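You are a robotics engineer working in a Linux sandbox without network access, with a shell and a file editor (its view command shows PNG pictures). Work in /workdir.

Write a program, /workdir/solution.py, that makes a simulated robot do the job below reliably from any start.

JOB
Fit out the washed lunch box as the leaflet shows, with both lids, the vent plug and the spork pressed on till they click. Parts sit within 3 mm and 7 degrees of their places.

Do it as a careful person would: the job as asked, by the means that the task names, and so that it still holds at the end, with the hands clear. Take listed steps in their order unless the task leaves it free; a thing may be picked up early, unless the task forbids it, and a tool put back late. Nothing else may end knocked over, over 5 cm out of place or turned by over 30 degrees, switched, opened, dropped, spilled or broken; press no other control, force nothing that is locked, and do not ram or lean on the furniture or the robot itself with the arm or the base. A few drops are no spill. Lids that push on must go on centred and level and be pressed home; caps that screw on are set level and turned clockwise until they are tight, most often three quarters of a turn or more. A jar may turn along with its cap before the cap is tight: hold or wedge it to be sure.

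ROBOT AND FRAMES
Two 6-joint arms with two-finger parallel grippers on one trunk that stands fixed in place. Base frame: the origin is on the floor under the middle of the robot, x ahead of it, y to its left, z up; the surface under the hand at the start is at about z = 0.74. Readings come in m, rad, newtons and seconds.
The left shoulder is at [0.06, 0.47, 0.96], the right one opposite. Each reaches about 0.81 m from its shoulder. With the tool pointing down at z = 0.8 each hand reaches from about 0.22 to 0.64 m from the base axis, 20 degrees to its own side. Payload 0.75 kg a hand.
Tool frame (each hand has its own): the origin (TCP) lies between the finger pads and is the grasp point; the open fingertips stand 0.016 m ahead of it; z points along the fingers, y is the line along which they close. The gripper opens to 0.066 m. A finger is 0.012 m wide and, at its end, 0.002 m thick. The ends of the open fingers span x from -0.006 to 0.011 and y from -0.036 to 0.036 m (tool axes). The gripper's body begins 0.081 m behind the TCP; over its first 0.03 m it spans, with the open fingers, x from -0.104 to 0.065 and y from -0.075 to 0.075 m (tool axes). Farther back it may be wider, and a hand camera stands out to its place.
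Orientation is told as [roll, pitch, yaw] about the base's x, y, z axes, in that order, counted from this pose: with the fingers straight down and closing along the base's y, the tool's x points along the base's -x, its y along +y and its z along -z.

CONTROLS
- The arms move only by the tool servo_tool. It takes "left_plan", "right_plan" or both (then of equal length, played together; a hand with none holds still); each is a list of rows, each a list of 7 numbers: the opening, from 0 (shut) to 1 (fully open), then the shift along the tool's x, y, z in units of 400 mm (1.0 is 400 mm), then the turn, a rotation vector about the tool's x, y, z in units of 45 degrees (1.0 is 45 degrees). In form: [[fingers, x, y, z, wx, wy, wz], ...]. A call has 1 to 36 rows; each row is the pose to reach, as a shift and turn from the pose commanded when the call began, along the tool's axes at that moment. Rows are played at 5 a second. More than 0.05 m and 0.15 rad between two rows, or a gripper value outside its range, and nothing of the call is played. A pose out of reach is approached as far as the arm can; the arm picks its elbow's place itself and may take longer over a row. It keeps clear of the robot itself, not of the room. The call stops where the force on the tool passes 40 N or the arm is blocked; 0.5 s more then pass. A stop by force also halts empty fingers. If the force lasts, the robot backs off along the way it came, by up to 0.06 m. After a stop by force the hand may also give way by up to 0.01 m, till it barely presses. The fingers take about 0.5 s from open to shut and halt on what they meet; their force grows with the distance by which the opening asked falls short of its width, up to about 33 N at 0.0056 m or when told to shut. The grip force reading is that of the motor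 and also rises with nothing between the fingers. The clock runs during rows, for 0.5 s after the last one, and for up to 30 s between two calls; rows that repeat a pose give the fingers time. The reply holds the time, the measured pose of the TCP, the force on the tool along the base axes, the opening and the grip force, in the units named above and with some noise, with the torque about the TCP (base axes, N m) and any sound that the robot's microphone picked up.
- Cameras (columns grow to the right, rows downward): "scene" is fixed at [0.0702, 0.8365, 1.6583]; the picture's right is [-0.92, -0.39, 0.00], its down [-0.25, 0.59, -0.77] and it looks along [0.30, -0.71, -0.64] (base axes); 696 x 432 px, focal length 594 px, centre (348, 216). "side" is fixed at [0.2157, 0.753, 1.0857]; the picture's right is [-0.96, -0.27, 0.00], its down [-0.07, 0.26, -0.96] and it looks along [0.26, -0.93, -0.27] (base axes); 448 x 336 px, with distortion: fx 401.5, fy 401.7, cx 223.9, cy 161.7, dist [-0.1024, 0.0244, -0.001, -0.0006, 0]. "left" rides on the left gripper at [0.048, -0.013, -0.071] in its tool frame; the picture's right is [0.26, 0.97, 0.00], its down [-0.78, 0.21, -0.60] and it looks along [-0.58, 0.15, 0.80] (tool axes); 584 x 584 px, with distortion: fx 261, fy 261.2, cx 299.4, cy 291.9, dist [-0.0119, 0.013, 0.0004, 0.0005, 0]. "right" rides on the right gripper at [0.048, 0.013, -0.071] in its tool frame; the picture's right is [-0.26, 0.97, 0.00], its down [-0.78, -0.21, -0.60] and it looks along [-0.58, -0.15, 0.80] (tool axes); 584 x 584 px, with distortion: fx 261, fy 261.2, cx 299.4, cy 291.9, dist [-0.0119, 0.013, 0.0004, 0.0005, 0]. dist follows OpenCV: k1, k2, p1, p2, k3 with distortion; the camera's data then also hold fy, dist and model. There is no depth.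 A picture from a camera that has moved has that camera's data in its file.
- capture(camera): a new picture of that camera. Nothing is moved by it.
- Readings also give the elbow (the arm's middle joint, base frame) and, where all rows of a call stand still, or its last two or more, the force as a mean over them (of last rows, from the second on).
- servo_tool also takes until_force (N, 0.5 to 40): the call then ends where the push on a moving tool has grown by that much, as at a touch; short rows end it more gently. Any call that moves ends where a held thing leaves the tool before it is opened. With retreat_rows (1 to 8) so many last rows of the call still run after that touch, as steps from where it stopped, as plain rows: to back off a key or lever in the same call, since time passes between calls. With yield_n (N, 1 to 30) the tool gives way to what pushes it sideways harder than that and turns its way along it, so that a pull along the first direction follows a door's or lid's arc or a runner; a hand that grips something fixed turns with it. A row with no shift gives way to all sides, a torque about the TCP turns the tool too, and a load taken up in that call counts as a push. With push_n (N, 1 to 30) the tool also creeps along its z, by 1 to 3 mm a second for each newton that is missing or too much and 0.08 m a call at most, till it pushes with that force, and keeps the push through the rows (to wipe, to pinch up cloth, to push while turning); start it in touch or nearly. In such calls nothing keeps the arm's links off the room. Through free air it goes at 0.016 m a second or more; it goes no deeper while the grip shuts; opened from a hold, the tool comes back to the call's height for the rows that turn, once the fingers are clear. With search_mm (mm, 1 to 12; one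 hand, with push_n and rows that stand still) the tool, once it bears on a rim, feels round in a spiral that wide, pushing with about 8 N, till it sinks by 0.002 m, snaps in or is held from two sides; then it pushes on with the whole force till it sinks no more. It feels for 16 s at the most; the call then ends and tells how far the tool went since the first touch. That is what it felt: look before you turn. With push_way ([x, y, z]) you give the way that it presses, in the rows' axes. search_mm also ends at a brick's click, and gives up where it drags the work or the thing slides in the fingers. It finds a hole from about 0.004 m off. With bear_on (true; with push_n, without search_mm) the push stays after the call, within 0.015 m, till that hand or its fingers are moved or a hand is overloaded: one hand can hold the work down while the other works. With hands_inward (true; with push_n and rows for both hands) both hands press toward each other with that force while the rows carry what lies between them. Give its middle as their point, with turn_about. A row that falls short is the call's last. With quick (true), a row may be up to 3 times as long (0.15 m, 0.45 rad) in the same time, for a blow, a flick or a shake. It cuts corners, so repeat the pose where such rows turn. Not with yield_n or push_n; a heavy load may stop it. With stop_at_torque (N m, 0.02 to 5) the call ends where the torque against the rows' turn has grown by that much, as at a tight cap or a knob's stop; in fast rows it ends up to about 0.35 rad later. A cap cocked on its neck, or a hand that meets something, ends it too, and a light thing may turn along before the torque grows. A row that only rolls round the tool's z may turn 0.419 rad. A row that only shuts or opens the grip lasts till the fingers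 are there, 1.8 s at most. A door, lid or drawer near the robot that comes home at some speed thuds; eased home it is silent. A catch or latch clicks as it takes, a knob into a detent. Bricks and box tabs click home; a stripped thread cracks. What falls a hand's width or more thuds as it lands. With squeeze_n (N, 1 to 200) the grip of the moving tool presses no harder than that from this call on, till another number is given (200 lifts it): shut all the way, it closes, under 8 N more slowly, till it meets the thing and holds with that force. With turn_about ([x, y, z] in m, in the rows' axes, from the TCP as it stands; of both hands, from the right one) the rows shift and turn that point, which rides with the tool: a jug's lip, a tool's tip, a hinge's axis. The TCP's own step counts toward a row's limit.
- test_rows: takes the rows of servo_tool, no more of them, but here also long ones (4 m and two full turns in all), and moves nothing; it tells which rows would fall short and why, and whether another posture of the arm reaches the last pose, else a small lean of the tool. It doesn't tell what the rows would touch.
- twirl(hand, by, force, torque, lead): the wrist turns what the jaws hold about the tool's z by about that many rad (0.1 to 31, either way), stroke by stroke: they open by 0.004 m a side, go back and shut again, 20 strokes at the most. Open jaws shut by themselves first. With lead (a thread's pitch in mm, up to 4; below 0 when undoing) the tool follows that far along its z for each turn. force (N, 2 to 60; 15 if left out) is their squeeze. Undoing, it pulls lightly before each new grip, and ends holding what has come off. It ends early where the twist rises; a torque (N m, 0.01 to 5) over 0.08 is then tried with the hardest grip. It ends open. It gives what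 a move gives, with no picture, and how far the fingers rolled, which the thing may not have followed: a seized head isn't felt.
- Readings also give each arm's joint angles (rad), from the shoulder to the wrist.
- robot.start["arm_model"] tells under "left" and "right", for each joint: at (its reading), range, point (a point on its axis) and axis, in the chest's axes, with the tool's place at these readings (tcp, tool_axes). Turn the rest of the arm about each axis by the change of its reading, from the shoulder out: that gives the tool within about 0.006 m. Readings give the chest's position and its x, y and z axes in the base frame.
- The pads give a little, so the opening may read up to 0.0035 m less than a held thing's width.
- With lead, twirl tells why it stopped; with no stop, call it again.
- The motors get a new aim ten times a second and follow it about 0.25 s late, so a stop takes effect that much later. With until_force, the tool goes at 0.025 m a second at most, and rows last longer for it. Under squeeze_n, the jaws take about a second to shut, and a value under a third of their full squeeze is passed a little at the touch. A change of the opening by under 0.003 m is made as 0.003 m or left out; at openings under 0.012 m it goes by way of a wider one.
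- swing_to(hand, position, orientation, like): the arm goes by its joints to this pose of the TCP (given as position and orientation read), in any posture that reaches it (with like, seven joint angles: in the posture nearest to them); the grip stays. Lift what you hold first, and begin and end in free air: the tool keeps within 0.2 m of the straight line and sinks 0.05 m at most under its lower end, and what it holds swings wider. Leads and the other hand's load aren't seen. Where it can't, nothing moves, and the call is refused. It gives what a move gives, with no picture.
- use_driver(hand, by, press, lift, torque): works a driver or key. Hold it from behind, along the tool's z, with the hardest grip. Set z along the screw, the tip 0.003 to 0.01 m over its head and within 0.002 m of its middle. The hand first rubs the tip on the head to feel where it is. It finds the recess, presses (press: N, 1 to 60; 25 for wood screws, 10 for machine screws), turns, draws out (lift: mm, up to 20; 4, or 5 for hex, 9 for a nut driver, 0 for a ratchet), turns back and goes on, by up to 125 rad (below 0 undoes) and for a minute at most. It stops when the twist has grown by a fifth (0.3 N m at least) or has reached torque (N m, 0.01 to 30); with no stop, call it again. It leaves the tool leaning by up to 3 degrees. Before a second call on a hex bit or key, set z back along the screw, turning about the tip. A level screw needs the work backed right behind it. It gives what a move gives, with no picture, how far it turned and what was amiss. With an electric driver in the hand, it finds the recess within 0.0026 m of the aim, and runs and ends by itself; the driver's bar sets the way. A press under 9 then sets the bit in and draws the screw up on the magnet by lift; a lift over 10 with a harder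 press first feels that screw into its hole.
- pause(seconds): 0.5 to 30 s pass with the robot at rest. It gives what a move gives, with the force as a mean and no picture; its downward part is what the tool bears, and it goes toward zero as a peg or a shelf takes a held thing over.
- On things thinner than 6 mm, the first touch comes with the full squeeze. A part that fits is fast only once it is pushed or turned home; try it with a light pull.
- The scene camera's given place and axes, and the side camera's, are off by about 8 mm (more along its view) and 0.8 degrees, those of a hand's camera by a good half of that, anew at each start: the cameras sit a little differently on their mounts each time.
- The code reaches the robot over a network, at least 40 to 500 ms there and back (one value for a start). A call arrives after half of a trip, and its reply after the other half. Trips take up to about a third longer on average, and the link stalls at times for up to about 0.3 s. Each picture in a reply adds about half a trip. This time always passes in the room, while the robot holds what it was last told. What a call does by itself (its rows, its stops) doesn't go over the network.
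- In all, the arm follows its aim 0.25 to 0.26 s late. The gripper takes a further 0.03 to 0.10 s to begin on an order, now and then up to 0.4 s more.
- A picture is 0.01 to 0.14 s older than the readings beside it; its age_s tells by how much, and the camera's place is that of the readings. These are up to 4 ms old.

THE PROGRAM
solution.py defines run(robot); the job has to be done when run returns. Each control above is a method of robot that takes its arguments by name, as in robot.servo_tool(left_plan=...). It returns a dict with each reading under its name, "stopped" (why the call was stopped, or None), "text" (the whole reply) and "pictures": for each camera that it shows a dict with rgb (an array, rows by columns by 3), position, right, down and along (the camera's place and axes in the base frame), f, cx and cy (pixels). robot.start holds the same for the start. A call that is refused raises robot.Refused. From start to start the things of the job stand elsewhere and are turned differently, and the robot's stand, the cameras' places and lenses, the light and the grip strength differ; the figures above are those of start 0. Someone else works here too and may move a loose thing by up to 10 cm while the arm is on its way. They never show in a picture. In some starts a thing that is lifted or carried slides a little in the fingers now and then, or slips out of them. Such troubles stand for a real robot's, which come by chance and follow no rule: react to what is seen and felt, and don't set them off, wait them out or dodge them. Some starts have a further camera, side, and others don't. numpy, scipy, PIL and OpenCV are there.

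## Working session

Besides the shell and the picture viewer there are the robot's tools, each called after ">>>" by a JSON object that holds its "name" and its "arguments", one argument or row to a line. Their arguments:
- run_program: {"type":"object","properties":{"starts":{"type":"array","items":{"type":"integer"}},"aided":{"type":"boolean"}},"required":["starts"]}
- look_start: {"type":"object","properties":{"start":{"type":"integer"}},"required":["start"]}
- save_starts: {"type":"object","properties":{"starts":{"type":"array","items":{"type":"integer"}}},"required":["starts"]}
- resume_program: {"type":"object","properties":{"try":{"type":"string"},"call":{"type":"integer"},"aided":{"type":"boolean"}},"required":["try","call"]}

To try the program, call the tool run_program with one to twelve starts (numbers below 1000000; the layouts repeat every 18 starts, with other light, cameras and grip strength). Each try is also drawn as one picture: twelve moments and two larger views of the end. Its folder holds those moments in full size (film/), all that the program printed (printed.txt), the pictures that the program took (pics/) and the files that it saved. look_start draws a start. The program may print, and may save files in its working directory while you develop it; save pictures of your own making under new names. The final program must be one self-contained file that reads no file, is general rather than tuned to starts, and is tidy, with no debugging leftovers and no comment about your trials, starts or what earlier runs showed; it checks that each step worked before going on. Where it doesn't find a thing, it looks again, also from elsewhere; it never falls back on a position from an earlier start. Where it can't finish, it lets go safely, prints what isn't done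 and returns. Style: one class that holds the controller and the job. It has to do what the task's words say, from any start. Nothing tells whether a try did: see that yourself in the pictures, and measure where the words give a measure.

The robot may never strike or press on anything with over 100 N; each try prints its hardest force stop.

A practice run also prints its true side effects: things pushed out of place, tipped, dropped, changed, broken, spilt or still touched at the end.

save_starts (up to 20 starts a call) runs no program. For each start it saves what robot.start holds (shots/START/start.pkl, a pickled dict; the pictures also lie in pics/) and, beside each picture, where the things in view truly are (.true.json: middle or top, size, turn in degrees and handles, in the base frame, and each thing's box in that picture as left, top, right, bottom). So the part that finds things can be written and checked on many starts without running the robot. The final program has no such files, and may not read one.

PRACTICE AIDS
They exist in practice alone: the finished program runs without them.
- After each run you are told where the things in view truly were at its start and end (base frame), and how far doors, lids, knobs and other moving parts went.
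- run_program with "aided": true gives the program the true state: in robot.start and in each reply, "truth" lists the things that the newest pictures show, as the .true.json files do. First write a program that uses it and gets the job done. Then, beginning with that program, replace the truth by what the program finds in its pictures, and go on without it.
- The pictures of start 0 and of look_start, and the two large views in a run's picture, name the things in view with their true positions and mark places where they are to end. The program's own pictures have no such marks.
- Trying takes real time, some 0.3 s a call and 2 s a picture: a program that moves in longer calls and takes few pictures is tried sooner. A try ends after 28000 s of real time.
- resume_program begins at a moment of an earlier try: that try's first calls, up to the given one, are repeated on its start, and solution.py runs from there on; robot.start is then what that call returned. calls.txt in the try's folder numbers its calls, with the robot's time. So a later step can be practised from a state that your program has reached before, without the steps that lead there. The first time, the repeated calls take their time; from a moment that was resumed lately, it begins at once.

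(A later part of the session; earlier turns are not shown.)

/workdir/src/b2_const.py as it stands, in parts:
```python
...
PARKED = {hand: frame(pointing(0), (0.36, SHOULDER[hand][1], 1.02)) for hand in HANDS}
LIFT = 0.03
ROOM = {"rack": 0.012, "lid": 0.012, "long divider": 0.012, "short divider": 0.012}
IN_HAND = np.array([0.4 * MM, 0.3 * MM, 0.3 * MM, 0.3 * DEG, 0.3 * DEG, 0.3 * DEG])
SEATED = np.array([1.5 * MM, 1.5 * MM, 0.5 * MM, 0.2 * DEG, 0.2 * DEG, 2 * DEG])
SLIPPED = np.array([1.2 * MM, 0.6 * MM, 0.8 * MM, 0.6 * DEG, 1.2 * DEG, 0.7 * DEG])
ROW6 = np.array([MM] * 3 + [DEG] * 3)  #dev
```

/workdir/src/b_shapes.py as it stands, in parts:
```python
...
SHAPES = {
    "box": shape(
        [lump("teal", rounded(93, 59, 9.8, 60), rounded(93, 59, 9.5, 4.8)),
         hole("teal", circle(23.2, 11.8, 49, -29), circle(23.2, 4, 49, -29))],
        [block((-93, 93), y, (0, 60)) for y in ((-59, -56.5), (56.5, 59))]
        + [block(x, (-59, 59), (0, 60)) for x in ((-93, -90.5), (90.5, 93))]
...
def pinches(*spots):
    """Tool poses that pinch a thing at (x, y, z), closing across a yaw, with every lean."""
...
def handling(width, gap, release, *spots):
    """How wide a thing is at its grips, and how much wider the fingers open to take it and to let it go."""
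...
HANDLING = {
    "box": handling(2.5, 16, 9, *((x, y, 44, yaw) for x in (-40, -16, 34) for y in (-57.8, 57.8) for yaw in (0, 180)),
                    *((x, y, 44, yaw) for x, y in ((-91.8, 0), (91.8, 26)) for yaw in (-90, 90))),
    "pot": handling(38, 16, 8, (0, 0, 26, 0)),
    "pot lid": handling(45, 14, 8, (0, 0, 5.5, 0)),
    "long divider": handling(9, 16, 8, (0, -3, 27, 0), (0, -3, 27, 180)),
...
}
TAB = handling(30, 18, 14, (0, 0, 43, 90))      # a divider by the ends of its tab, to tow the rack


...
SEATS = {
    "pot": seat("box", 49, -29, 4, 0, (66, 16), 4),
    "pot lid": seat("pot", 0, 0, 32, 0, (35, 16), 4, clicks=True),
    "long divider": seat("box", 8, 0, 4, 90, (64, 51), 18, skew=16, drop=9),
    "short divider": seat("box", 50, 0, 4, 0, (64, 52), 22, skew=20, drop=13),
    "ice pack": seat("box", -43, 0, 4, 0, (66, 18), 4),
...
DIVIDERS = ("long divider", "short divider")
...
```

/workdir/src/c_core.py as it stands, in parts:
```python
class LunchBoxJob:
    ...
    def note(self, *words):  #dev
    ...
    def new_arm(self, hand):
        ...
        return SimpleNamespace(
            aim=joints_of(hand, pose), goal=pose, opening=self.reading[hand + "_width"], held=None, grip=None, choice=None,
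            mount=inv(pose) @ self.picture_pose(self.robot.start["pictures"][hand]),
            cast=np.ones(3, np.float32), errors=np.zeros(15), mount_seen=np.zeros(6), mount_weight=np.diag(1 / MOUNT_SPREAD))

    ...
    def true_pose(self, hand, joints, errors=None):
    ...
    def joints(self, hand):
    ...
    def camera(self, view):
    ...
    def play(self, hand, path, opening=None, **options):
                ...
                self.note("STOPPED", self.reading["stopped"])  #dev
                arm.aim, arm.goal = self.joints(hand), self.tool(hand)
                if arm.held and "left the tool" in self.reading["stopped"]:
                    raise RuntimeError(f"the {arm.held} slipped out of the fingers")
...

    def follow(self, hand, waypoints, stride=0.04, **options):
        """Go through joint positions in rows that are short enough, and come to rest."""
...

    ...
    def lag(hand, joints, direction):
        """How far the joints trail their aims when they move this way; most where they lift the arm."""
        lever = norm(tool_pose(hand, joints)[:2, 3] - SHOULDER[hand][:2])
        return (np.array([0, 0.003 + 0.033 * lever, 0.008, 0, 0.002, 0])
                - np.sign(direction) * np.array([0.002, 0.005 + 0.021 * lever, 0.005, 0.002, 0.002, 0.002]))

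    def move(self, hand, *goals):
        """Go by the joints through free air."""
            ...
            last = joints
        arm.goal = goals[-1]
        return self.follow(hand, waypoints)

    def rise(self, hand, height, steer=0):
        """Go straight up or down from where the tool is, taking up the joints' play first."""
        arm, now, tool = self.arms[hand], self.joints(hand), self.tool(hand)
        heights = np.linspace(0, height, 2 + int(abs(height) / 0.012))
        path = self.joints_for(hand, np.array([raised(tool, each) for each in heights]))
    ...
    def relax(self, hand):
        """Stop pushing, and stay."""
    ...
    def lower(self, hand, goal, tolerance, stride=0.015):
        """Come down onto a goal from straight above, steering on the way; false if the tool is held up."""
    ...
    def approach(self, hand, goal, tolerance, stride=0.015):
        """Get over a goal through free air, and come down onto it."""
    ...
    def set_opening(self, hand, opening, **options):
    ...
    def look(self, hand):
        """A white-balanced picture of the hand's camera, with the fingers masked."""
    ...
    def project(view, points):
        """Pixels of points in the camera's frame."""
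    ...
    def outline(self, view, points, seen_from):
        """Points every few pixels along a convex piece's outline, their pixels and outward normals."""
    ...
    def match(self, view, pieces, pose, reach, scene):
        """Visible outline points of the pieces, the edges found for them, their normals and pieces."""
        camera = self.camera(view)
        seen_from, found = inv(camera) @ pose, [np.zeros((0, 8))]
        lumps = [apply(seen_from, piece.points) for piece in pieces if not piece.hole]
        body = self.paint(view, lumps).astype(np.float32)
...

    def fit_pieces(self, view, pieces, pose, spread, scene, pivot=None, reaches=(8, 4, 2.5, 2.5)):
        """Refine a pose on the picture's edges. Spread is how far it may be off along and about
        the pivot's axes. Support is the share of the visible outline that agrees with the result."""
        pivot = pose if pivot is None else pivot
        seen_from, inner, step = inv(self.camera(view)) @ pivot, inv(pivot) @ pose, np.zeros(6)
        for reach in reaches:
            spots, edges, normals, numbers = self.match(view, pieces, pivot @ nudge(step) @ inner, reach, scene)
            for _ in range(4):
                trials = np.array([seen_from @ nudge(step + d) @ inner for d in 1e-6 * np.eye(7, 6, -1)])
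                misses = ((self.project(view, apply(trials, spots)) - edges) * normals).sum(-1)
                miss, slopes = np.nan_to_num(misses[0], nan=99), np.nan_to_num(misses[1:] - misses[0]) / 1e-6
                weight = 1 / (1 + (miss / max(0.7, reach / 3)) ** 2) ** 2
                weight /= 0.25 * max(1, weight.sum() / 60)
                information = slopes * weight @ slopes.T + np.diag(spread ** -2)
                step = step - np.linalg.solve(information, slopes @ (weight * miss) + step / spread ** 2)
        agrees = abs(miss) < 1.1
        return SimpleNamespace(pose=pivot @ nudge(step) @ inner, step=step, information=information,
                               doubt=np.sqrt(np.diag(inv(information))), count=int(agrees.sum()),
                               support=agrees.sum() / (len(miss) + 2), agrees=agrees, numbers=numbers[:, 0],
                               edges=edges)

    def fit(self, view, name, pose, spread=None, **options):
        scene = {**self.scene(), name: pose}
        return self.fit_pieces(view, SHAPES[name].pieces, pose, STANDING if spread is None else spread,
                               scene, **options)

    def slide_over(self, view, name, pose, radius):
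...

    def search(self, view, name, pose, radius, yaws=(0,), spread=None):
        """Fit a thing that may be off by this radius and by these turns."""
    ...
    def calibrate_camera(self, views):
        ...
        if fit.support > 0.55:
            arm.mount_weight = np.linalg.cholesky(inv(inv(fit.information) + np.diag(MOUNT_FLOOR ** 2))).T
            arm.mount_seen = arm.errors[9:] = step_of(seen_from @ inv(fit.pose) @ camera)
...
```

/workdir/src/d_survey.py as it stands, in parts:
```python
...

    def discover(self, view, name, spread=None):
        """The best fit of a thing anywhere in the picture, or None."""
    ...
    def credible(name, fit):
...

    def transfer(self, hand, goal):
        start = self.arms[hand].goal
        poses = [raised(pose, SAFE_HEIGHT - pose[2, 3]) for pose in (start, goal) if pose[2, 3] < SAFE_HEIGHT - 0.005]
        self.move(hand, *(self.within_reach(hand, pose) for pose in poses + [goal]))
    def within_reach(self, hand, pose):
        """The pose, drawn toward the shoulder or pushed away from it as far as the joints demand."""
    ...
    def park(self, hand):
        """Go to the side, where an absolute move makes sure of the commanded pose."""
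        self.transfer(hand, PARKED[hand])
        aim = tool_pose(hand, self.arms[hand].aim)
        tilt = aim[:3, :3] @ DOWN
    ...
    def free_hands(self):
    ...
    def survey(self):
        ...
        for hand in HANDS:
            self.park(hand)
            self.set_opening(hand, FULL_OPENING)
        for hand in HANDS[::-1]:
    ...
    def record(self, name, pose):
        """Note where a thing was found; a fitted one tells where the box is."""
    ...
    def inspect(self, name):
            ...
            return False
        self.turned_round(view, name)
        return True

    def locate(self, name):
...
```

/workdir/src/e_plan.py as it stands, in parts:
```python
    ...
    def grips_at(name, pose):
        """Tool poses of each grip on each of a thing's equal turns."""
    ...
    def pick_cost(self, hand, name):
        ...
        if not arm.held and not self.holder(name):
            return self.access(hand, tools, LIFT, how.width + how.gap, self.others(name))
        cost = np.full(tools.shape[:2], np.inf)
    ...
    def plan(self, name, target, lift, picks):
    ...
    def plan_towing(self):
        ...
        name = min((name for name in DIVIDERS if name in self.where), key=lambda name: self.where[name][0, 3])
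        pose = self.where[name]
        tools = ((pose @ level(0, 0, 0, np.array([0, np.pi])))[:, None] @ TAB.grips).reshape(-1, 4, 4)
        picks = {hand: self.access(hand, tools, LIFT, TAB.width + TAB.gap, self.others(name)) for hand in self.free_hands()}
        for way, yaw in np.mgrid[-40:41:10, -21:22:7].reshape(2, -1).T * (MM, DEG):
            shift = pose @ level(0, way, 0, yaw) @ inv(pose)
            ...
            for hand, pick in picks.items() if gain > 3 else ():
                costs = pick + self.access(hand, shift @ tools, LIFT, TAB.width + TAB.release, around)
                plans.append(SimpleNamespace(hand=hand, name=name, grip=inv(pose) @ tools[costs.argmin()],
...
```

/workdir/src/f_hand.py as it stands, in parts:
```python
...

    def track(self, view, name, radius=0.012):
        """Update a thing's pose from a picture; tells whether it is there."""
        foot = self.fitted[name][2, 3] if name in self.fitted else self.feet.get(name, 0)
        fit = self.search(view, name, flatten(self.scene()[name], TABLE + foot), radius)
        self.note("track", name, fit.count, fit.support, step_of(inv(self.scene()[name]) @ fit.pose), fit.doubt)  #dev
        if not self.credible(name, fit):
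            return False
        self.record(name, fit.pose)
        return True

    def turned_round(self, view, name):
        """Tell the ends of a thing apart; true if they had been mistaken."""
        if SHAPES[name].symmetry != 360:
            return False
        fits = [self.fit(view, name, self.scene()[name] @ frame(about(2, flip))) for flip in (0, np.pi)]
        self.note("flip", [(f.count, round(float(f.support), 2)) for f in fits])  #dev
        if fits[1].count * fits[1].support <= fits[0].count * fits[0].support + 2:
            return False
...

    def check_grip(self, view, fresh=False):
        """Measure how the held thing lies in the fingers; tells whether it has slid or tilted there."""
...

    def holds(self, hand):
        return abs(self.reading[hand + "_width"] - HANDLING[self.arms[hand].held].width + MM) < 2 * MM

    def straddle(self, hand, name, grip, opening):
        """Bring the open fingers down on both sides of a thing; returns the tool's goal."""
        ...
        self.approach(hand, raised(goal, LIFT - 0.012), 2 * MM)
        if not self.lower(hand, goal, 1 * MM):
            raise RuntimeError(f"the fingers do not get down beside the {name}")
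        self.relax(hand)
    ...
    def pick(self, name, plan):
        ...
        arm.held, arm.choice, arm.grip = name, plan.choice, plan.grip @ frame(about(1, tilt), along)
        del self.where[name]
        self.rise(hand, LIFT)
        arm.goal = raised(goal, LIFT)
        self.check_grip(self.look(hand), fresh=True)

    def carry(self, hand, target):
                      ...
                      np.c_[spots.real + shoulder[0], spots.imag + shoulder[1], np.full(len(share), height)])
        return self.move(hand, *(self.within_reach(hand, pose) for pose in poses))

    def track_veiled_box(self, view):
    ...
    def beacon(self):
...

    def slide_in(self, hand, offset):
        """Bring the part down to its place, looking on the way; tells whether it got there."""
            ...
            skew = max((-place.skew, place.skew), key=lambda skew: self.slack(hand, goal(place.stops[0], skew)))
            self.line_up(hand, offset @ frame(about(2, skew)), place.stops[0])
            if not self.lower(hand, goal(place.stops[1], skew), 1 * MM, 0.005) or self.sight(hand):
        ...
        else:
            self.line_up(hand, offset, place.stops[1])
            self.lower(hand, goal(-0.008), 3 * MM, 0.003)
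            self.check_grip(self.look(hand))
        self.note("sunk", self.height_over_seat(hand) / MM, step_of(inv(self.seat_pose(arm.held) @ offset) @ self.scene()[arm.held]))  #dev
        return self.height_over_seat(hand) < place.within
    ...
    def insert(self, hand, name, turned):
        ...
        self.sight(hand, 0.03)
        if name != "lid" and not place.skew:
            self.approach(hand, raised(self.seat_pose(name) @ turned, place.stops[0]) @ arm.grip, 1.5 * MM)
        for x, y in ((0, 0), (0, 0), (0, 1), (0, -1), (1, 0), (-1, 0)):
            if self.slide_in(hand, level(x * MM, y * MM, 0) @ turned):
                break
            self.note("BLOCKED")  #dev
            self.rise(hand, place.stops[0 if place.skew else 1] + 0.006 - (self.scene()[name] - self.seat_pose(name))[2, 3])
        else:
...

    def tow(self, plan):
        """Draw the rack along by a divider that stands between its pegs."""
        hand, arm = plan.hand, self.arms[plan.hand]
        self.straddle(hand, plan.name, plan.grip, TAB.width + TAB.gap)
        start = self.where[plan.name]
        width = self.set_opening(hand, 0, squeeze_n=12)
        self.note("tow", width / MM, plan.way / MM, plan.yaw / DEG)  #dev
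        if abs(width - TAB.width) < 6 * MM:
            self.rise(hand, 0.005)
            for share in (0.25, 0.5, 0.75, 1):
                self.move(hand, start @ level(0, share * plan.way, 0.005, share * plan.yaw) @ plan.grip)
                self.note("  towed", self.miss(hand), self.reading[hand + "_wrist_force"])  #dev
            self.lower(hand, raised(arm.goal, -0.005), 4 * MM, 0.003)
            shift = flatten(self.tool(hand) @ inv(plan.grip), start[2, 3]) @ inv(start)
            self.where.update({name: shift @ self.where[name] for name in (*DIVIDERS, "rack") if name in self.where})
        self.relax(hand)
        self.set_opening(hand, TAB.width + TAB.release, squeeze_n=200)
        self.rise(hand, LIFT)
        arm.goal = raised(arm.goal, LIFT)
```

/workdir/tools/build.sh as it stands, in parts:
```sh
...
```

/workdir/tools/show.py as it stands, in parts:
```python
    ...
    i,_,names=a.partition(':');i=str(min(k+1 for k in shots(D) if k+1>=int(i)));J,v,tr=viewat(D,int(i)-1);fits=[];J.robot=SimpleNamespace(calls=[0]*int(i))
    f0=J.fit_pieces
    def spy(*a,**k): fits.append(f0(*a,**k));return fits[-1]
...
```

View /workdir/view/a.png

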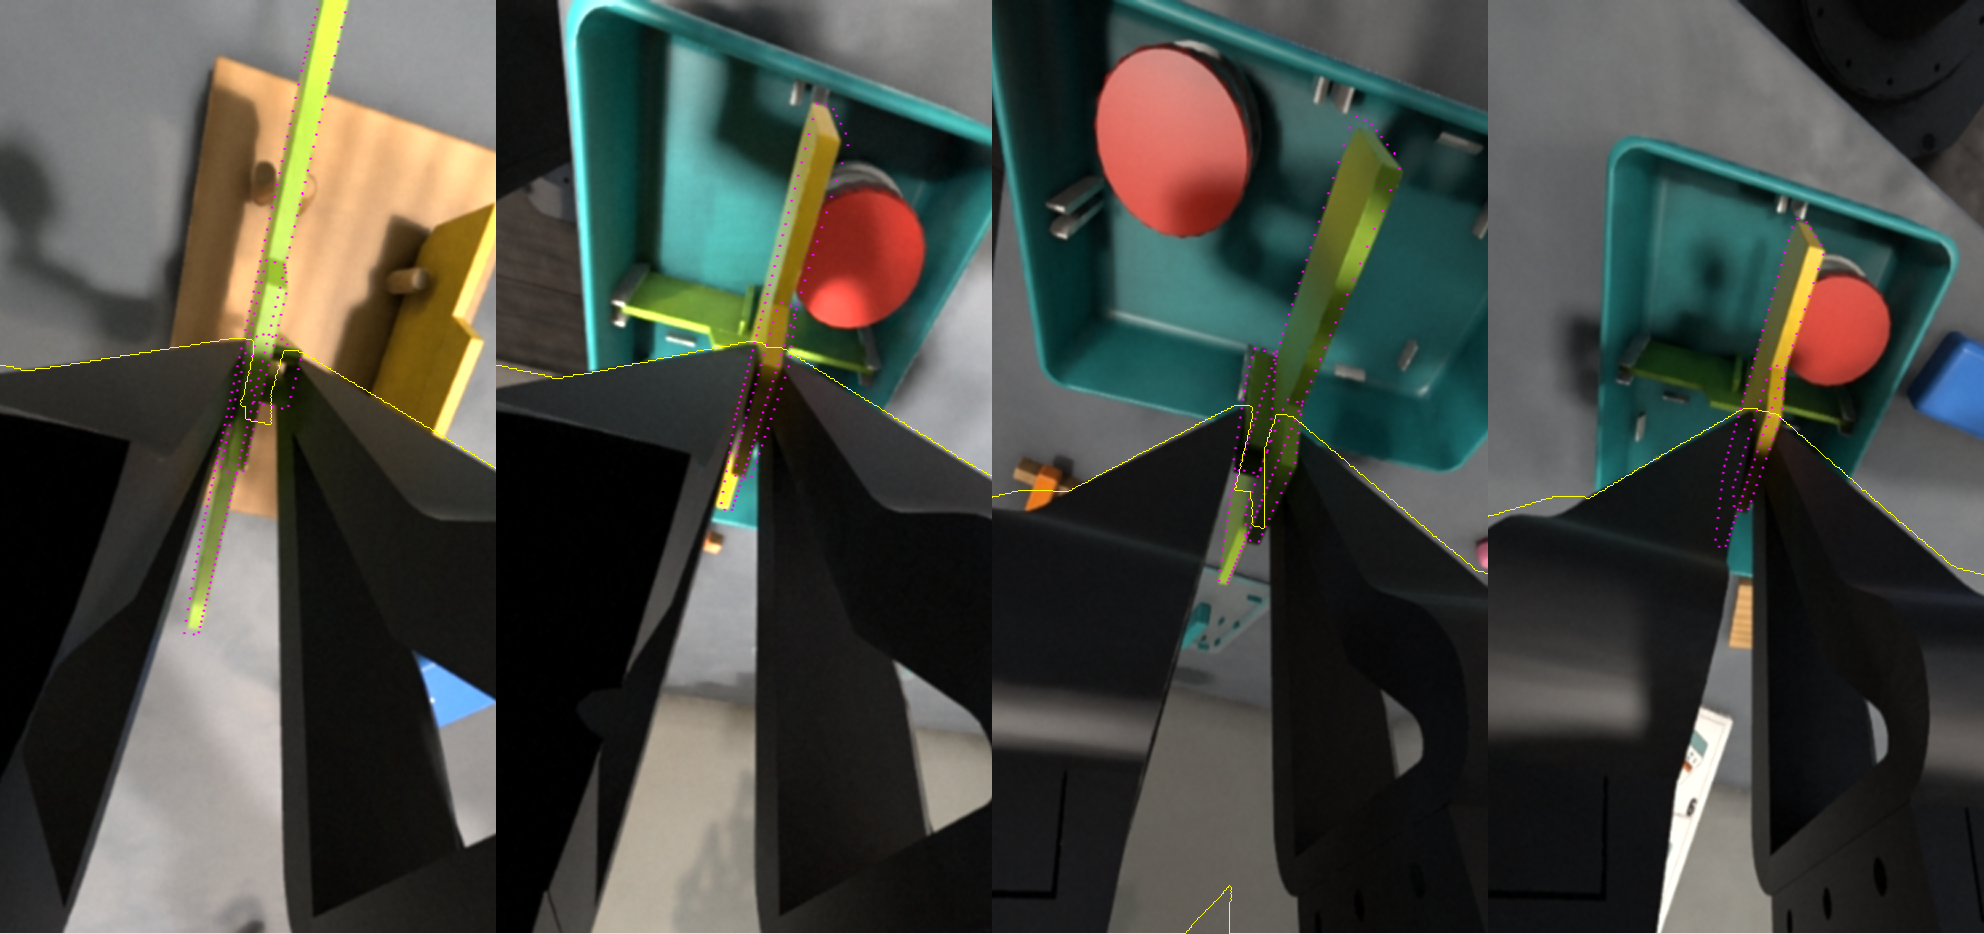

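```bash
cd /workdir/tools; cat p1.py; python3 - <<'E'
import sys,json,glob;sys.path.insert(0,'/workdir/tools')
for s in range(18):
    f=sorted(glob.glob(f'/workdir/shots/{s}/pics/*scene.true.json'))
    if not f: print(s,'none');continue
    T={}
    for g in glob.glob(f'/workdir/shots/{s}/pics/*.true.json'):
        d=json.load(open(g));d=d if isinstance(d,list) else d['things']
        for t in d: T[t['name']]=t
    print(s,*[(n[:5],T[n]['centre'][:2],T[n]['yaw']) for n in ('peg rack','short divider','long divider') if n in T])
E
```

```text
from devjob import *
import json
def layout(s):
    T={}
    for f in glob.glob(f'/workdir/shots/{s}/pics/*.true.json'):
        for t in json.load(open(f))['things']: T[t['name']]=t
    J=LunchBoxJob(SimpleNamespace(start=pickle.load(open(f'/workdir/shots/{s}/start.pkl','rb'))))
    for n in SHAPES:
        p=tpose(list(T.values()),n)
        if p is not None: J.where[n]=p
    if 'rack' not in J.where: J.where['rack']=J.where['long divider']@frame(position=(0,-.02,-.01))
    J.table_edge=level(min(p[0,3] for p in J.where.values()).clip(.3,.33)-.07,0);J.leaflet=level(.71,0)
    return J
def ln(p): return '%s%d/%.0f'%(p.hand[0].upper(),round(np.degrees(np.arcsin(p.grip[2,0]))),p.cost) if p else 'NONE'
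if __name__=='__main__':
  for s in map(int,sys.argv[1:] or range(18)):
    J=layout(s);t=time.time();o='';J.rack_home=J.where['rack'];c=J.rack_cost(np.eye(4))
    if c>5:
        p=J.plan_towing();o+='rack %.0f '%c
        if p:
            P=J.where[p.name];S=P@level(0,p.way,0,p.yaw)@inv(P);o+='tow %s %d %d >%.0f '%(ln(p),p.way/MM,p.yaw/DEG,J.rack_cost(S))
            for n in (*DIVIDERS,'rack'): J.where[n]=S@J.where[n]
    B,way=J.work_place()
    if B is not None:
        for n in way:
            sp,p=J.resting_place(n,B);o+=f' [{n} {ln(p)}]'
            if p:J.where[n]=sp
        o+=' box '+ln(J.plan('box',B,.03,J.picks('box')))+' (%.2f %.2f %d)'%(B[0,3],B[1,3],yaw_of(B)/DEG);J.where['box']=B
    for n in SEATS:
        if n not in J.where: o+=' |?';continue
        p=J.plan_fitting(n);o+=' |'+n[:2]+' '+ln(p)
        if n in SMALL_PARTS and (not p or p.cost>6):
            sp,p=J.resting_place(n,J.where['box']);o+='>'+ln(p)
            if p:J.where[n]=sp;o+='>'+ln(J.plan_fitting(n))
        J.fitted[n]=inv(J.where['box'])@J.seat_pose(n);del J.where[n]
    print(s,o,'%.0fs'%(time.time()-t),flush=True)
0 ('peg r', [0.568, 0.145], -70.0) ('short', [0.547, 0.138], -70.0) ('long ', [0.586, 0.152], -70.0)
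1 ('peg r', [0.551, 0.1], -105.0) ('short', [0.53, 0.105], -105.0) ('long ', [0.57, 0.095], -105.0)
2 ('short', [0.59, 0.084], -87.0) ('long ', [0.631, 0.086], -87.0)
3 ('peg r', [0.533, 0.201], -103.0) ('short', [0.512, 0.206], -103.0) ('long ', [0.552, 0.197], -103.0)
4 ('peg r', [0.537, 0.183], -83.0) ('short', [0.516, 0.18], -83.0) ('long ', [0.556, 0.185], -83.0)
5 ('peg r', [0.512, 0.154], -89.0) ('short', [0.49, 0.154], -89.0) ('long ', [0.531, 0.154], -89.0)
6 ('peg r', [0.452, 0.058], -77.0) ('short', [0.431, 0.054], -77.0) ('long ', [0.471, 0.063], -77.0)
7 ('peg r', [0.603, 0.124], -82.0) ('short', [0.582, 0.121], -82.0) ('long ', [0.622, 0.126], -82.0)
8 ('peg r', [0.608, 0.093], -101.0) ('short', [0.586, 0.097], -101.0) ('long ', [0.627, 0.089], -101.0)
9 ('peg r', [0.543, 0.166], -100.0) ('short', [0.521, 0.17], -100.0) ('long ', [0.561, 0.163], -100.0)
10 ('peg r', [0.559, 0.124], -104.0) ('short', [0.537, 0.129], -104.0) ('long ', [0.577, 0.12], -104.0)
11 ('short', [0.546, 0.127], -93.0) ('long ', [0.587, 0.125], -93.0)
12 ('peg r', [0.437, 0.06], -90.0) ('short', [0.415, 0.059], -90.0) ('long ', [0.456, 0.06], -90.0)
13 ('peg r', [0.433, 0.128], -71.0) ('short', [0.412, 0.12], -71.0) ('long ', [0.451, 0.134], -71.0)
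14 ('peg r', [0.587, 0.16], -79.0) ('short', [0.565, 0.156], -79.0) ('long ', [0.605, 0.164], -79.0)
15 ('peg r', [0.527, 0.16], -65.0) ('short', [0.507, 0.151], -65.0) ('long ', [0.545, 0.168], -65.0)
16 ('peg r', [0.557, 0.123], -92.0) ('short', [0.535, 0.124], -92.0) ('long ', [0.576, 0.122], -92.0)
17 ('peg r', [0.539, 0.143], -104.0) ('short', [0.518, 0.148], -104.0) ('long ', [0.558, 0.138], -104.0)
```

```bash
cd /workdir/tools; cat > p2.py <<'E'
from p1 import *
for s in (0,1,2,7,8,10,11,14,16,17):
    J=layout(s);o=str(s)
    for n in DIVIDERS:
        c=min(p.min() for p in J.picks(n).values());o+=' %s %.1f'%(n[:2],c)
    n='short divider';P=J.where[n]
    for x,z in ((0,35),(12,38),(30,31)):
        for tilt in (0,6):
            G=pinches((x,0,z,0),(-x,0,z,0))
            G=np.concatenate([G@frame(position=PAD)@frame(about(0,t*DEG))@frame(position=-PAD) for t in (-tilt,tilt)])
            tools=((P@SHAPES[n].turns)[:,None]@G).reshape(-1,4,4)
            c=np.min([J.access(h,tools,.02,.019,J.others(n)) for h in HANDS],0)
            o+=' | %d,%d: %.1f (%d)'%(x,tilt,c.min(),np.degrees(np.arccos(-tools[c.argmin()][2,2])))
    print(o)
E
python3 p2.py; python3 - <<'E'
import sys;sys.path.insert(0,'/workdir/tools')
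from devjob import *
D=load('020_start1');V=[];P=[]
ims=[]
for i in (52,54,56):
    J,v,tr=viewat(D,i-1);ims.append(pic(J,v,sc=1.3,crop=(60,0,520,400)))
mont(ims,'../view/a.png',3)
E
```

```text
0 lo 0.8 sh 0.4 | 0,0: 0.3 (10) | 0,6: 0.3 (11) | 12,0: 0.2 (10) | 12,6: 0.1 (7) | 30,0: 0.1 (4) | 30,6: 0.1 (6)
1 lo inf sh 1.6 | 0,0: 1.5 (25) | 0,6: 0.5 (11) | 12,0: 1.3 (19) | 12,6: 0.4 (11) | 30,0: 1.0 (14) | 30,6: 0.2 (7)
2 lo inf sh 4.4 | 0,0: 4.4 (45) | 0,6: 2.7 (35) | 12,0: 3.7 (39) | 12,6: 2.3 (30) | 30,0: 3.0 (35) | 30,6: 1.7 (25)
7 lo 4.5 sh 1.9 | 0,0: 1.8 (30) | 0,6: 1.2 (20) | 12,0: 1.5 (25) | 12,6: 0.9 (20) | 30,0: 1.1 (19) | 30,6: 0.6 (16)
8 lo inf sh inf | 0,0: inf (45) | 0,6: 4.7 (35) | 12,0: inf (45) | 12,6: 4.2 (35) | 30,0: inf (45) | 30,6: 3.6 (35)
10 lo 6.5 sh 1.1 | 0,0: 1.0 (19) | 0,6: 0.3 (7) | 12,0: 0.9 (14) | 12,6: 0.2 (7) | 30,0: 0.6 (10) | 30,6: 0.2 (6)
11 lo 3.4 sh 0.9 | 0,0: 0.9 (19) | 0,6: 0.3 (11) | 12,0: 0.7 (14) | 12,6: 0.3 (7) | 30,0: 0.4 (10) | 30,6: 0.2 (7)
14 lo 1.7 sh 0.6 | 0,0: 0.5 (14) | 0,6: 0.3 (11) | 12,0: 0.5 (14) | 12,6: 0.2 (7) | 30,0: 0.3 (10) | 30,6: 0.1 (6)
16 lo 2.3 sh 0.6 | 0,0: 0.5 (14) | 0,6: 0.2 (7) | 12,0: 0.5 (10) | 12,6: 0.2 (7) | 30,0: 0.3 (10) | 30,6: 0.1 (6)
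17 lo 2.0 sh 0.2 | 0,0: 0.2 (4) | 0,6: 0.2 (6) | 12,0: 0.1 (0) | 12,6: 0.2 (6) | 30,0: 0.1 (0) | 30,6: 0.2 (6)
```

View /workdir/view/a.png

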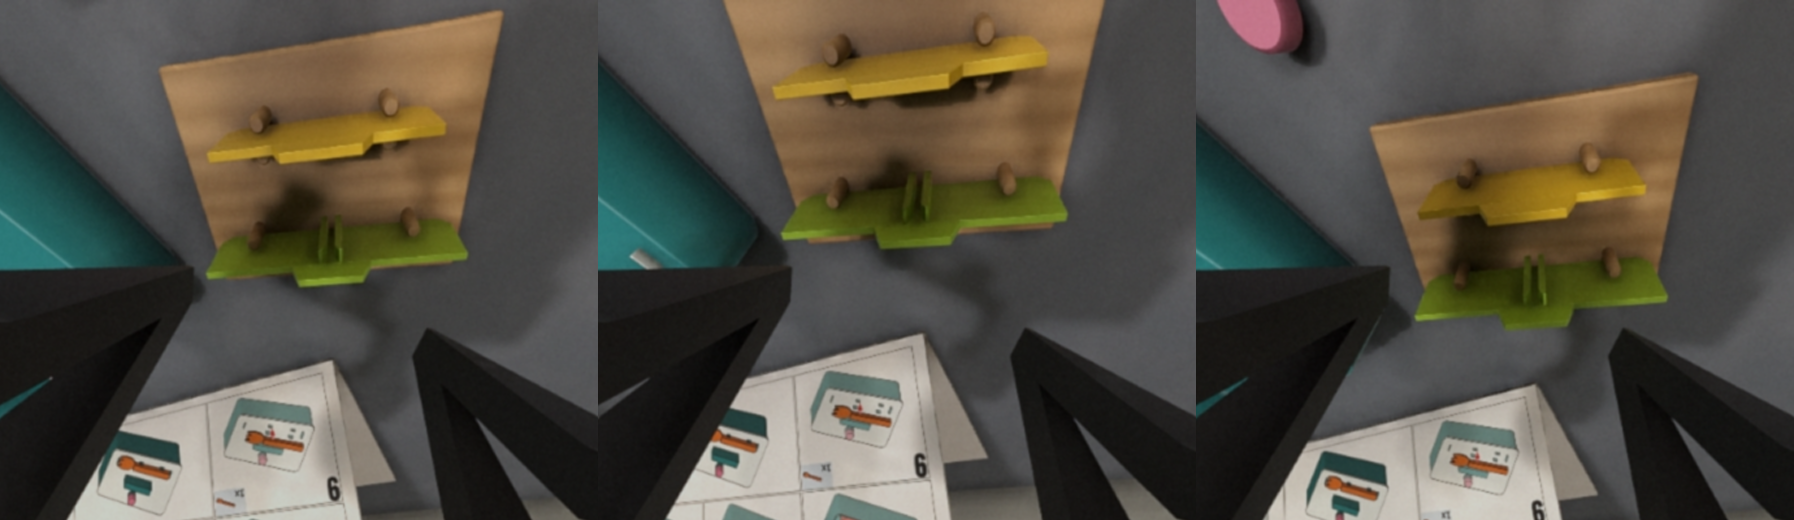

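```bash
cd /workdir/src; python3 - <<'E'
import re
def sub(f,a,b,n=1):
    s=open(f).read();assert s.count(a)>=1,(f,a);open(f,'w').write(s.replace(a,b) if n==0 else s.replace(a,b,n))
def fn(f,name,new):
    s=open(f).read();m=re.search(r'(    @staticmethod\n)?    def %s\(.*?(?=\n    (?:@staticmethod\n    )?def |\n    # ----|\Z)'%name,s,re.S);assert m,name
    open(f,'w').write(s[:m.start()]+new.strip('\n')+'\n'+s[m.end():] if new else s[:m.start()]+s[m.end()+1:])
open('/workdir/tools/ed.py','w').write('''import re,os
os.chdir('/workdir/src')
def sub(f,a,b,n=1):
    s=open(f).read();assert s.count(a)>=1,(f,a);open(f,'w').write(s.replace(a,b) if n==0 else s.replace(a,b,n))
def fn(f,name,new):
    s=open(f).read();m=re.search(r'(    @staticmethod\\n)?    def %s\\(.*?(?=\\n    (?:@staticmethod\\n    )?def |\\n    # ----|\\Z)'%name,s,re.S);assert m,name
    open(f,'w').write(s[:m.start()]+new.strip('\\n')+'\\n'+s[m.end():] if new else s[:m.start()]+s[m.end()+1:])
''')
c='c_core.py'
sub(c,'''            aim=joints_of(hand, pose), goal=pose, opening=self.reading[hand + "_width"], held=None, grip=None, choice=None,
''','''            aim=joints_of(hand, pose), adrift=True, goal=pose, opening=self.reading[hand + "_width"],
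            held=None, grip=None, choice=None, in_view=0,
''')
sub(c,'''                arm.aim, arm.goal = self.joints(hand), self.tool(hand)
''','''                self.lose_aim(hand)
''')
sub(c,'''    def follow(self''','''    def lose_aim(self, hand):
        """After a stop the commanded pose can only be guessed."""
        arm, now = self.arms[hand], self.joints(hand)
        arm.aim, arm.goal, arm.adrift = now - self.lag(hand, now, 0), self.tool(hand), True

    def anchor(self, hand):
        """Make sure of the commanded pose by an absolute move to it."""
        aim = tool_pose(hand, self.arms[hand].aim)
        tilt = aim[:3, :3] @ DOWN
        orientation = [np.arctan2(tilt[2, 1], tilt[2, 2]), -np.arcsin(tilt[2, 0]), yaw_of(tilt)]
        self.reading = self.robot.swing_to(hand=hand, position=aim[:3, 3].tolist(),
                                           orientation=[float(angle) for angle in orientation])
        self.arms[hand].adrift = False

    def follow(self''')
sub(c,'''        return (np.array([0, 0.003 + 0.033 * lever, 0.008, 0, 0.002, 0])
                - np.sign(direction) * np.array([0.002, 0.005 + 0.021 * lever, 0.005, 0.002, 0.002, 0.002]))''',
'''        return (np.array([0, 0.003 + 0.035 * lever, 0.008, 0, 0.002, 0])
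                - np.sign(direction) * np.array([0.002, 0.005 + 0.019 * lever, 0.005, 0.002, 0.002, 0.002]))''')
sub(c,'''        arm.goal = goals[-1]
        return self.follow(hand, waypoints)
''','''        arm.goal = goals[-1]
        if not self.follow(hand, waypoints) or norm(self.miss(hand)[:3]) > 0.045:
            self.lose_aim(hand)
            raise RuntimeError(f"the {hand} arm was held up on its way")
        if arm.adrift:
            self.anchor(hand)
''')
fn(c,'fit_pieces','''
    def fit_pieces(self, view, pieces, pose, spread, scene, pivot=None, reaches=(8, 4, 2.5, 2.5)):
        """Refine a pose on the picture's edges. Spread is how far it may be off along and about the
        pivot's axes; a seventh unknown is how far the colour bleeds over the outline. Support is the
        share of the visible outline that agrees with the result."""
        pivot = pose if pivot is None else pivot
        seen_from, inner = inv(self.camera(view)) @ pivot, inv(pivot) @ pose
        step, spread = np.zeros(7), np.r_[spread, BLEEDING]
        for reach in reaches:
            spots, edges, normals, numbers = self.match(view, pieces, pivot @ nudge(step[:6]) @ inner, reach, scene)
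            for _ in range(4):
                steps = step + 1e-6 * np.eye(8, 7, -1)
                trials = np.array([seen_from @ nudge(each[:6]) @ inner for each in steps])
                misses = ((self.project(view, apply(trials, spots)) - edges) * normals).sum(-1) + steps[:, 6:]
                miss, slopes = np.nan_to_num(misses[0], nan=99), np.nan_to_num(misses[1:] - misses[0]) / 1e-6
                weight = 1 / (1 + (miss / max(0.7, reach / 3)) ** 2) ** 2
                weight /= 0.25 * max(1, weight.sum() / 60)
                information = slopes * weight @ slopes.T + np.diag(spread ** -2)
                step = step - np.linalg.solve(information, slopes @ (weight * miss) + step / spread ** 2)
        agrees, covariance = abs(miss) < 1.1, inv(information)[:6, :6]
        return SimpleNamespace(pose=pivot @ nudge(step[:6]) @ inner, step=step[:6], covariance=covariance,
                               doubt=np.sqrt(np.diag(covariance)), count=int(agrees.sum()),
                               support=agrees.sum() / (len(miss) + 2), agrees=agrees,
                               numbers=numbers[:, 0], edges=edges, bleed=step[6],  #dev
                               )
''')
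sub(c,'inv(inv(fit.information) + np.diag','inv(fit.covariance + np.diag')
sub('b2_const.py','IN_HAND =','BLEEDING = 0.3\nUNMOVED = np.array([1.5 * MM, 1.5 * MM, 0.7 * MM, 0.3 * DEG, 0.3 * DEG, 1 * DEG])\nIN_HAND =')
sub('b2_const.py','0.6 * DEG, 1.2 * DEG, 0.7 * DEG])','0.6 * DEG, 0.7 * DEG, 0.7 * DEG])')
d='d_survey.py'
fn(d,'park','')
sub(d,'            self.park(hand)\n','            self.transfer(hand, PARKED[hand])\n')
fn(d,'travel','''
    def make_way(self, hand):
        """Park the other hand."""
        other = HANDS[hand == "left"]
        if norm(self.arms[other].goal[:3, 3] - PARKED[other][:3, 3]) > 0.02:
            self.transfer(other, PARKED[other])

    def travel(self, hand, goal):
        self.make_way(hand)
        self.transfer(hand, goal)
''')
sub(d,'''    def transfer(self, hand, goal):
''','''    def transfer(self, hand, goal):
        """Go to a pose over the top of everything."""
''')
sub(d,'''        self.turned_round(view, name)
        return True
''','''        if name in SEATS and name not in self.fitted:
            self.turned_round(view, name)
        return True
''')
h='f_hand.py'
fn(h,'track','''
    def track(self, view, name, radius=0.012):
        """Update a thing's pose from a picture; tells whether it is there."""
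        foot = self.fitted[name][2, 3] if name in self.fitted else self.feet.get(name, 0)
        pose = flatten(self.scene()[name], TABLE + foot)
        fit = unmoved = self.fit(view, name, pose, UNMOVED)
        if fit.support < 0.9 or fit.count < 80:
            fits = [self.search(view, name, pose, radius)]
            if max(fit.support, fits[0].support) < 0.8:
                fits += [self.fit(view, name, pose @ level(x * MM, y * MM, 0)) for x in (-5, 5) for y in (-5, 5)]
            fit = max([unmoved] + fits, key=lambda fit: fit.count * fit.support + 4 * (fit is unmoved))
        self.note("track", name, fit.count, fit.support, step_of(inv(self.scene()[name]) @ fit.pose), fit.doubt, fit.bleed, "" if fit is unmoved else "wide")  #dev
        if not self.credible(name, fit):
            return False
        self.record(name, fit.pose)
        return True
''')
fn(h,'check_grip','''
    def check_grip(self, view, jostled=False):
        """Measure how the held thing lies in the fingers; tells whether it has slid or tilted there."""
        arm, tool = self.arms[view.hand], self.true_pose(view.hand, view.joints)
        pads = tool @ frame(position=PAD - (0, 0, 0.003))
        if not self.holds(view.hand):
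            raise RuntimeError(f"the {arm.held} has slipped out of the fingers")

        def refit(drop, tilt, spread, reaches):
            start = raised(pads, -drop * MM) @ frame(about(1, tilt * DEG))
            fit = self.fit(view, arm.held, start @ inv(pads) @ tool @ inv(arm.grip), spread, pivot=start, reaches=reaches)
            fit.merit = fit.count * fit.support * (1 - 0.003 * abs(drop) - 0.005 * abs(tilt) - 0.05 * (drop * tilt != 0))
            return fit

        fit = steady = refit(0, 0, IN_HAND, (3, 2.5)) if arm.in_view else refit(0, 0, SLIPPED, (7, 4, 2.5))
        if steady.support < 0.8:
            tilts = (0, -4, 4, -8, 8, -14, 14, -22, 22) if jostled or steady.support < 0.4 else (0,)
            best = max((refit(drop, tilt, SLIPPED, (4, 2.5)) for drop in (0, 3, 6, 9, 12, -3) for tilt in tilts),
                       key=lambda fit: fit.merit)
            self.note("  other", best.count, best.support, step_of(inv(pads) @ best.pose @ arm.grip @ inv(tool) @ pads))  #dev
            if best.support > max(0.75, steady.support + 0.1) and best.count > max(0.75 * arm.in_view, steady.count):
                fit = best
        self.note("grip", arm.held, steady.count, steady.support, steady.step, steady.bleed, "" if fit is steady else "SLID")  #dev
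        if fit.support < 0.25:
            raise RuntimeError(f"the {arm.held} lies askew in the fingers")
        if fit.support > 0.75:
            spin = 0 if SHAPES[arm.held].symmetry else yaw_of(arm.grip @ inv(tool) @ fit.pose)
            arm.grip, arm.in_view = frame(about(2, spin)) @ inv(fit.pose) @ tool, fit.count
        return fit is not steady
''')
fn(h,'holds','''
    def holds(self, hand):
        return self.reading[hand + "_width"] > 0.8 * MM
''')
sub(h,'''        if not self.lower(hand, goal, 1 * MM):
''','''        if not self.lower(hand, goal, 1 * MM) and self.miss(hand)[2] < -0.0035:
''')
sub(h,'''        del self.where[name]
''','''        arm.in_view = 0
        del self.where[name]
''')
sub(h,'self.check_grip(self.look(hand), fresh=True)','self.check_grip(self.look(hand))')
sub(h,'''        return self.move(hand, *(self.within_reach(hand, pose) for pose in poses))
''','''        self.make_way(hand)
        self.move(hand, *(self.within_reach(hand, pose) for pose in poses))
''')
fn(h,'sight','''
    def sight(self, hand, radius=0.012, jostled=False):
        """Look at the held part and its host; tells whether the part has slid in the fingers.
        Close to its place the part may hide the host."""
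        view, name = self.look(hand), self.arms[hand].held
        slid, host = self.check_grip(view, jostled), self.beacon()
        close = (self.scene()[name] - self.seat_pose(name))[2, 3] < SEATS[name].stops[0] - 0.008
        if name == "lid":
            seen = close or self.track_veiled_box(view)
        else:
            seen = self.track(view, host, radius) or close
        if not seen:
            raise RuntimeError(f"the {host} is not where it was")
        return slid
''')
fn(h,'line_up','''
    def line_up(self, hand, offset, height, tolerance, jostled=False):
        """Hold the part at this height over its place, as the camera sees the two."""
        arm = self.arms[hand]
        for _ in range(4):
            self.approach(hand, raised(self.seat_pose(arm.held) @ offset, height) @ arm.grip, tolerance)
            self.sight(hand, jostled=jostled)
            arm.goal = raised(self.seat_pose(arm.held) @ offset, height) @ arm.grip
            miss = self.miss(hand)
            self.note("line up", height / MM, miss)  #dev
            if norm(miss[:2]) < 2.5 * tolerance and norm(miss[3:]) < 3 * DEG:
                self.lower(hand, arm.goal, tolerance)
                return
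        raise RuntimeError(f"the {arm.held} does not line up with its place")
''')
sub(h,'def slide_in(self, hand, offset):','def slide_in(self, hand, offset, jostled):')
sub(h,'self.line_up(hand, offset @ frame(about(2, skew)), place.stops[0])','self.line_up(hand, offset @ frame(about(2, skew)), place.stops[0], 1 * MM, jostled)')
sub(h,'''            self.line_up(hand, offset, place.stops[1])
''','''            self.line_up(hand, offset, place.stops[0], 1.5 * MM, jostled)
            self.line_up(hand, offset, place.stops[1], 0.7 * MM)
''')
sub(h,'''            self.check_grip(self.look(hand))
        self.note("sunk"''','''            self.check_grip(self.look(hand), jostled=True)
        self.note("sunk"''')
sub(h,'''        if name != "lid" and not place.skew:
            self.approach(hand, raised(self.seat_pose(name) @ turned, place.stops[0]) @ arm.grip, 1.5 * MM)
        for x, y in ((0, 0), (0, 0), (0, 1), (0, -1), (1, 0), (-1, 0)):
            if self.slide_in(hand, level(x * MM, y * MM, 0) @ turned):
                break
''','''        for attempt, (x, y) in enumerate(((0, 0), (0, 0), (0, 1.5), (0, -1.5), (1.5, 0), (-1.5, 0))):
            if self.slide_in(hand, level(x * MM, y * MM, 0) @ turned, attempt > 0) or self.snaps > snaps:
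                break
''')
sub(h,'self.rise(hand, place.stops[0 if place.skew else 1] + 0.006','self.rise(hand, place.stops[0] + 0.008')
fn(h,'tow','''
    def tow(self, plan):
        """Draw the rack along by a divider that stands between its pegs."""
        hand, arm, how = plan.hand, self.arms[plan.hand], HANDLING[plan.name]
        self.straddle(hand, plan.name, plan.grip, how.width + how.gap)
        start = self.where[plan.name]
        width = self.set_opening(hand, 0)
        self.note("tow", width / MM, plan.way / MM, plan.yaw / DEG)  #dev
        if self.holds(hand):
            self.rise(hand, 0.004)
            for share in (0.25, 0.5, 0.75, 1):
                self.move(hand, start @ level(0, share * plan.way, 0.004, share * plan.yaw) @ plan.grip)
                self.note("  towed", self.miss(hand), self.reading[hand + "_wrist_force"])  #dev
            self.lower(hand, raised(arm.goal, -0.004), 4 * MM, 0.003)
            shift = flatten(self.tool(hand) @ inv(plan.grip), start[2, 3]) @ inv(start)
            self.where.update({name: shift @ self.where[name] for name in (*DIVIDERS, "rack") if name in self.where})
        self.relax(hand)
        self.set_opening(hand, how.width + how.gap)
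        self.rise(hand, LIFT)
        arm.goal = raised(arm.goal, LIFT)
''')
e='e_plan.py'
sub(e,'''        pose = self.where[name]
        tools = ((pose @ level(0, 0, 0, np.array([0, np.pi])))[:, None] @ TAB.grips).reshape(-1, 4, 4)
        picks = {hand: self.access(hand, tools, LIFT, TAB.width + TAB.gap, self.others(name)) for hand in self.free_hands()}
''','''        pose, how = self.where[name], HANDLING[name]
        tilts = np.arange(-8, 9, 2) * DEG
        tools = (self.grips_at(name, pose).reshape(-1, 1, 4, 4) @ frame(position=PAD) @ frame(about(0, tilts))
                 @ frame(position=-PAD))
        picks = {hand: (self.access(hand, tools, LIFT, how.width + how.gap, self.others(name)) + 400 * tilts ** 2).ravel()
                 for hand in self.free_hands()}
        tools = tools.reshape(-1, 4, 4)
''')
sub(e,'TAB.width + TAB.release','how.width + how.gap')
sub('b_shapes.py','TAB = handling(30, 18, 14, (0, 0, 43, 90))      # a divider by the ends of its tab, to tow the rack\n','')
E
sh /workdir/tools/build.sh; cd ../tools; python3 p1.py 1 2 7 8 10
```

```text
1 rack 42 tow L-15/-39 -40 14 >1  [ice pack L0/5] box R0/1 (0.34 0.01 90) |po R-20/2 |po L0/0 |lo L10/1 |sh L0/2 |ic L-5/2 |li R-5/0 |pl L-10/0 |sp R-5/1 3s
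2 rack 44 tow L35/-39 -30 21 >3  [pot R0/0] [plug L0/0] box R-15/1 (0.38 0.01 -150) |po R0/1 |po R0/0 |lo L-25/5 |sh L20/5 |ic L-5/2 |li R-10/0 |pl L-15/1 |sp R15/3 3s
7 rack 6 tow L-25/-3 -40 14 >1  [plug L0/0] box R0/0 (0.38 0.00 -150) |po L0/1 |po NONE>R-45/12>R-5/1 |lo L-20/2 |sh L-15/5 |ic L-5/2 |li R5/1 |pl L-15/1 |sp R-15/2 5s
8 rack 80 tow L35/-73 -30 21 >4  [plug L0/0] box R0/0 (0.38 0.04 -150) |po L0/1 |po R-5/1 |lo L-30/6 |sh L20/5 |ic L0/1 |li R-15/1 |pl L-10/0 |sp R-25/4 3s
10 rack 8 tow L-10/-6 -40 7 >1  [pot lid L0/0] [plug R0/0] box R0/0 (0.37 0.01 -135) |po L0/1 |po L0/0 |lo L-10/1 |sh L0/3 |ic L0/1 |li R-10/1 |pl R-5/0 |sp R-15/2 4s
```

```bash
cd /workdir/tools; cat > t18.py <<'E'
from devjob import *
for r,calls in (('019_start15',(82,130,181,183,236,238,283,325,367,433)),('020_start0',(99,172,260,313,359)),('020_start8',(140,210,255,257,266,292))):
    D=load(r)
    for i in calls:
        J,v,tr=viewat(D,i-1);J.robot=SimpleNamespace(calls=[0]*i);J.arms[v.hand].in_view=0 if i not in(266,292) else 100
        try: J.check_grip(v,i==292)
        except RuntimeError as e: print(e)
        if i in (183,238,257): J.track(v,'box',.03)
E
python3 t18.py
```

```text
[82] grip pot 148 0.95 [ 0.8 -0.2  0.6 -0.   0.3  0. ] 0.12 
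[130] grip pot lid 98 0.98 [ 0.6  0.1 -0.4  0.   0.1  0.1] 0.14 
[181] grip long divider 100 0.91 [ 1.2  0.1 -0.2 -0.6  0.3 -0.1] -0.12 
[183]   other 85 0.78 [ 0.1  0.1  0.4  0.4 -0.   0.1]
[183] grip long divider 84 0.76 [ 0.  -0.   0.   0.2  0.1  0.1] 0.03 
[183] track box 321 0.97 [ 3.9 -0.2 -0.1  0.  -0.   0.7] [0.1 0.1 0.2 0.1 0.1 0. ] -0.27 
[236] grip short divider 75 0.96 [ 1.3 -0.3 -0.2  0.  -0.2  0.2] 0.15 
[238]   other 59 0.75 [-0.3  0.3  2.4 -0.3 -0.   0.3]
[238] grip short divider 58 0.72 [ 0.   0.  -0.1 -0.3 -0.1  0.1] 0.26 
[238] track box 178 0.98 [ 0.8  0.6 -0.3  0.2  1.3  0.6] [0.1 0.2 0.3 0.3 0.1 0.1] -0.16 
[283] grip ice pack 197 0.97 [ 1.  -0.1  0.   0.3  0.1  0. ] 0.05 
[325] grip lid 326 0.89 [-0.   0.2 -0.2  0.1  0.  -0.2] -0.2 
[367] grip plug 32 0.94 [-0.   0.2 -0.2 -0.1  0.6  0. ] 0.09 
[433]   other 119 0.74 [-0.2  0.2 -2.   0.  -0.3  0.3]
[433] grip spork 107 0.66 [-0.4 -0.1 -0.1 -0.1  0.2  0.6] -0.29 
[99] grip pot lid 113 0.94 [-0.   0.1  0.1 -0.3 -0.7  0.3] 0.01 
[172] grip pot 161 0.83 [ 0.9  0.   0.4 -0.1  0.4 -0.1] 0.11 
[260] grip long divider 89 0.95 [ 0.9  0.5  0.  -0.9 -1.5 -0.7] -0.77 
[313] grip short divider 85 0.9 [-0.  -0.1  0.2 -0.6 -0.6  0. ] 0.1 
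[359] grip ice pack 235 0.91 [ 0.4 -0.  -0.5  0.6 -0.2 -0.2] -0.48 
[140] grip plug 33 0.94 [-1.1  0.9  0.3  0.1 -0.2 -0. ] -0.33 
[210] grip pot 126 0.89 [-0.3  0.6  0.5  0.1  0.3 -0.1] 0.12 
[255] grip pot lid 99 0.96 [-0.3 -0.7  0.1  0.  -0.3  0.1] 0.03 
[257] grip pot lid 97 0.93 [-0.  -0.1 -0.1 -0.3  0.4  0.2] 0.01 
[257] track box 132 0.6 [ 0.2  3.8  0.2  0.   0.6 -1.2] [0.1 0.1 0.3 0.2 0.2 0.1] -0.43 wide
[266]   other 46 0.94 [ 0.  -0.  -0.4  0.   0.2  0.1]
[266] grip pot lid 56 0.54 [-0.1 -0.   0.   0.  -0.  -0. ] -0.1 
[292]   other 62 0.91 [ 1.1 -0.2  1.7  0.4 -8.5 -0. ]
[292] grip pot lid 41 0.72 [ 0.1 -0.1 -0.1  0.1 -0.3 -0. ] 0.26 
```

```bash
cd /workdir/tools; python3 - <<'E'
from ed import *
c='c_core.py'
sub(c,'''        scene = {**self.scene(), name: pose}
        return self.fit_pieces(view, SHAPES[name].pieces, pose, STANDING if spread is None else spread,
                               scene, **options)''','''        return self.fit_pieces(view, SHAPES[name].pieces, pose, spread, {**self.scene(), name: None}, **options)''')
sub(c,'def fit(self, view, name, pose, spread=None, **options):','def fit(self, view, name, pose, spread=STANDING, **options):')
sub(c,'yaws=(0,), spread=None):','yaws=(0,), spread=STANDING):')
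sub('d_survey.py','def discover(self, view, name, spread=None):','def discover(self, view, name, spread=STANDING):')
sub(c,'''        """Visible outline points of the pieces, the edges found for them, their normals and pieces."""
        camera = self.camera(view)
''','''        """Visible outline points of the pieces, the edges found for them, their normals and pieces.
        A thing of the scene that has no pose is the one that is being fitted."""
        camera, scene = self.camera(view), {name: pose if own is None else own for name, own in scene.items()}
''')
E
sh build.sh; sed -i 's/    f0=J.fit_pieces/    f0=J.fit_pieces\n    for a in J.arms.values(): a.in_view=getattr(a,"in_view",50)/' show.py; python3 show.py 020_start8 1.5 257:g,box; cp ../view/a.png ../view/b.png; python3 show.py 019 1.5 433:g; python3 -c "
import cv2,numpy as np
a=cv2.imread('../view/a.png')[:,:876];b=cv2.imread('../view/b.png')[:,:876];cv2.imwrite('../view/a.png',np.hstack([b,a]))"
```

```text
[257] grip pot lid 96 0.92 [-0.  -0.1 -0.  -0.2  0.1  0. ] 0.0 
[257] track box 143 0.73 [ 0.1  0.9  0.1  0.1  0.  -0.9] [0.1 0.1 0.3 0.1 0.2 0. ] -0.02 wide
[433]   other 119 0.75 [-0.2  0.2 -2.   0.  -0.3  0.3]
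[433] grip spork 107 0.66 [-0.1 -0.1 -0.2 -0.   0.2  0.5] -0.19 
```

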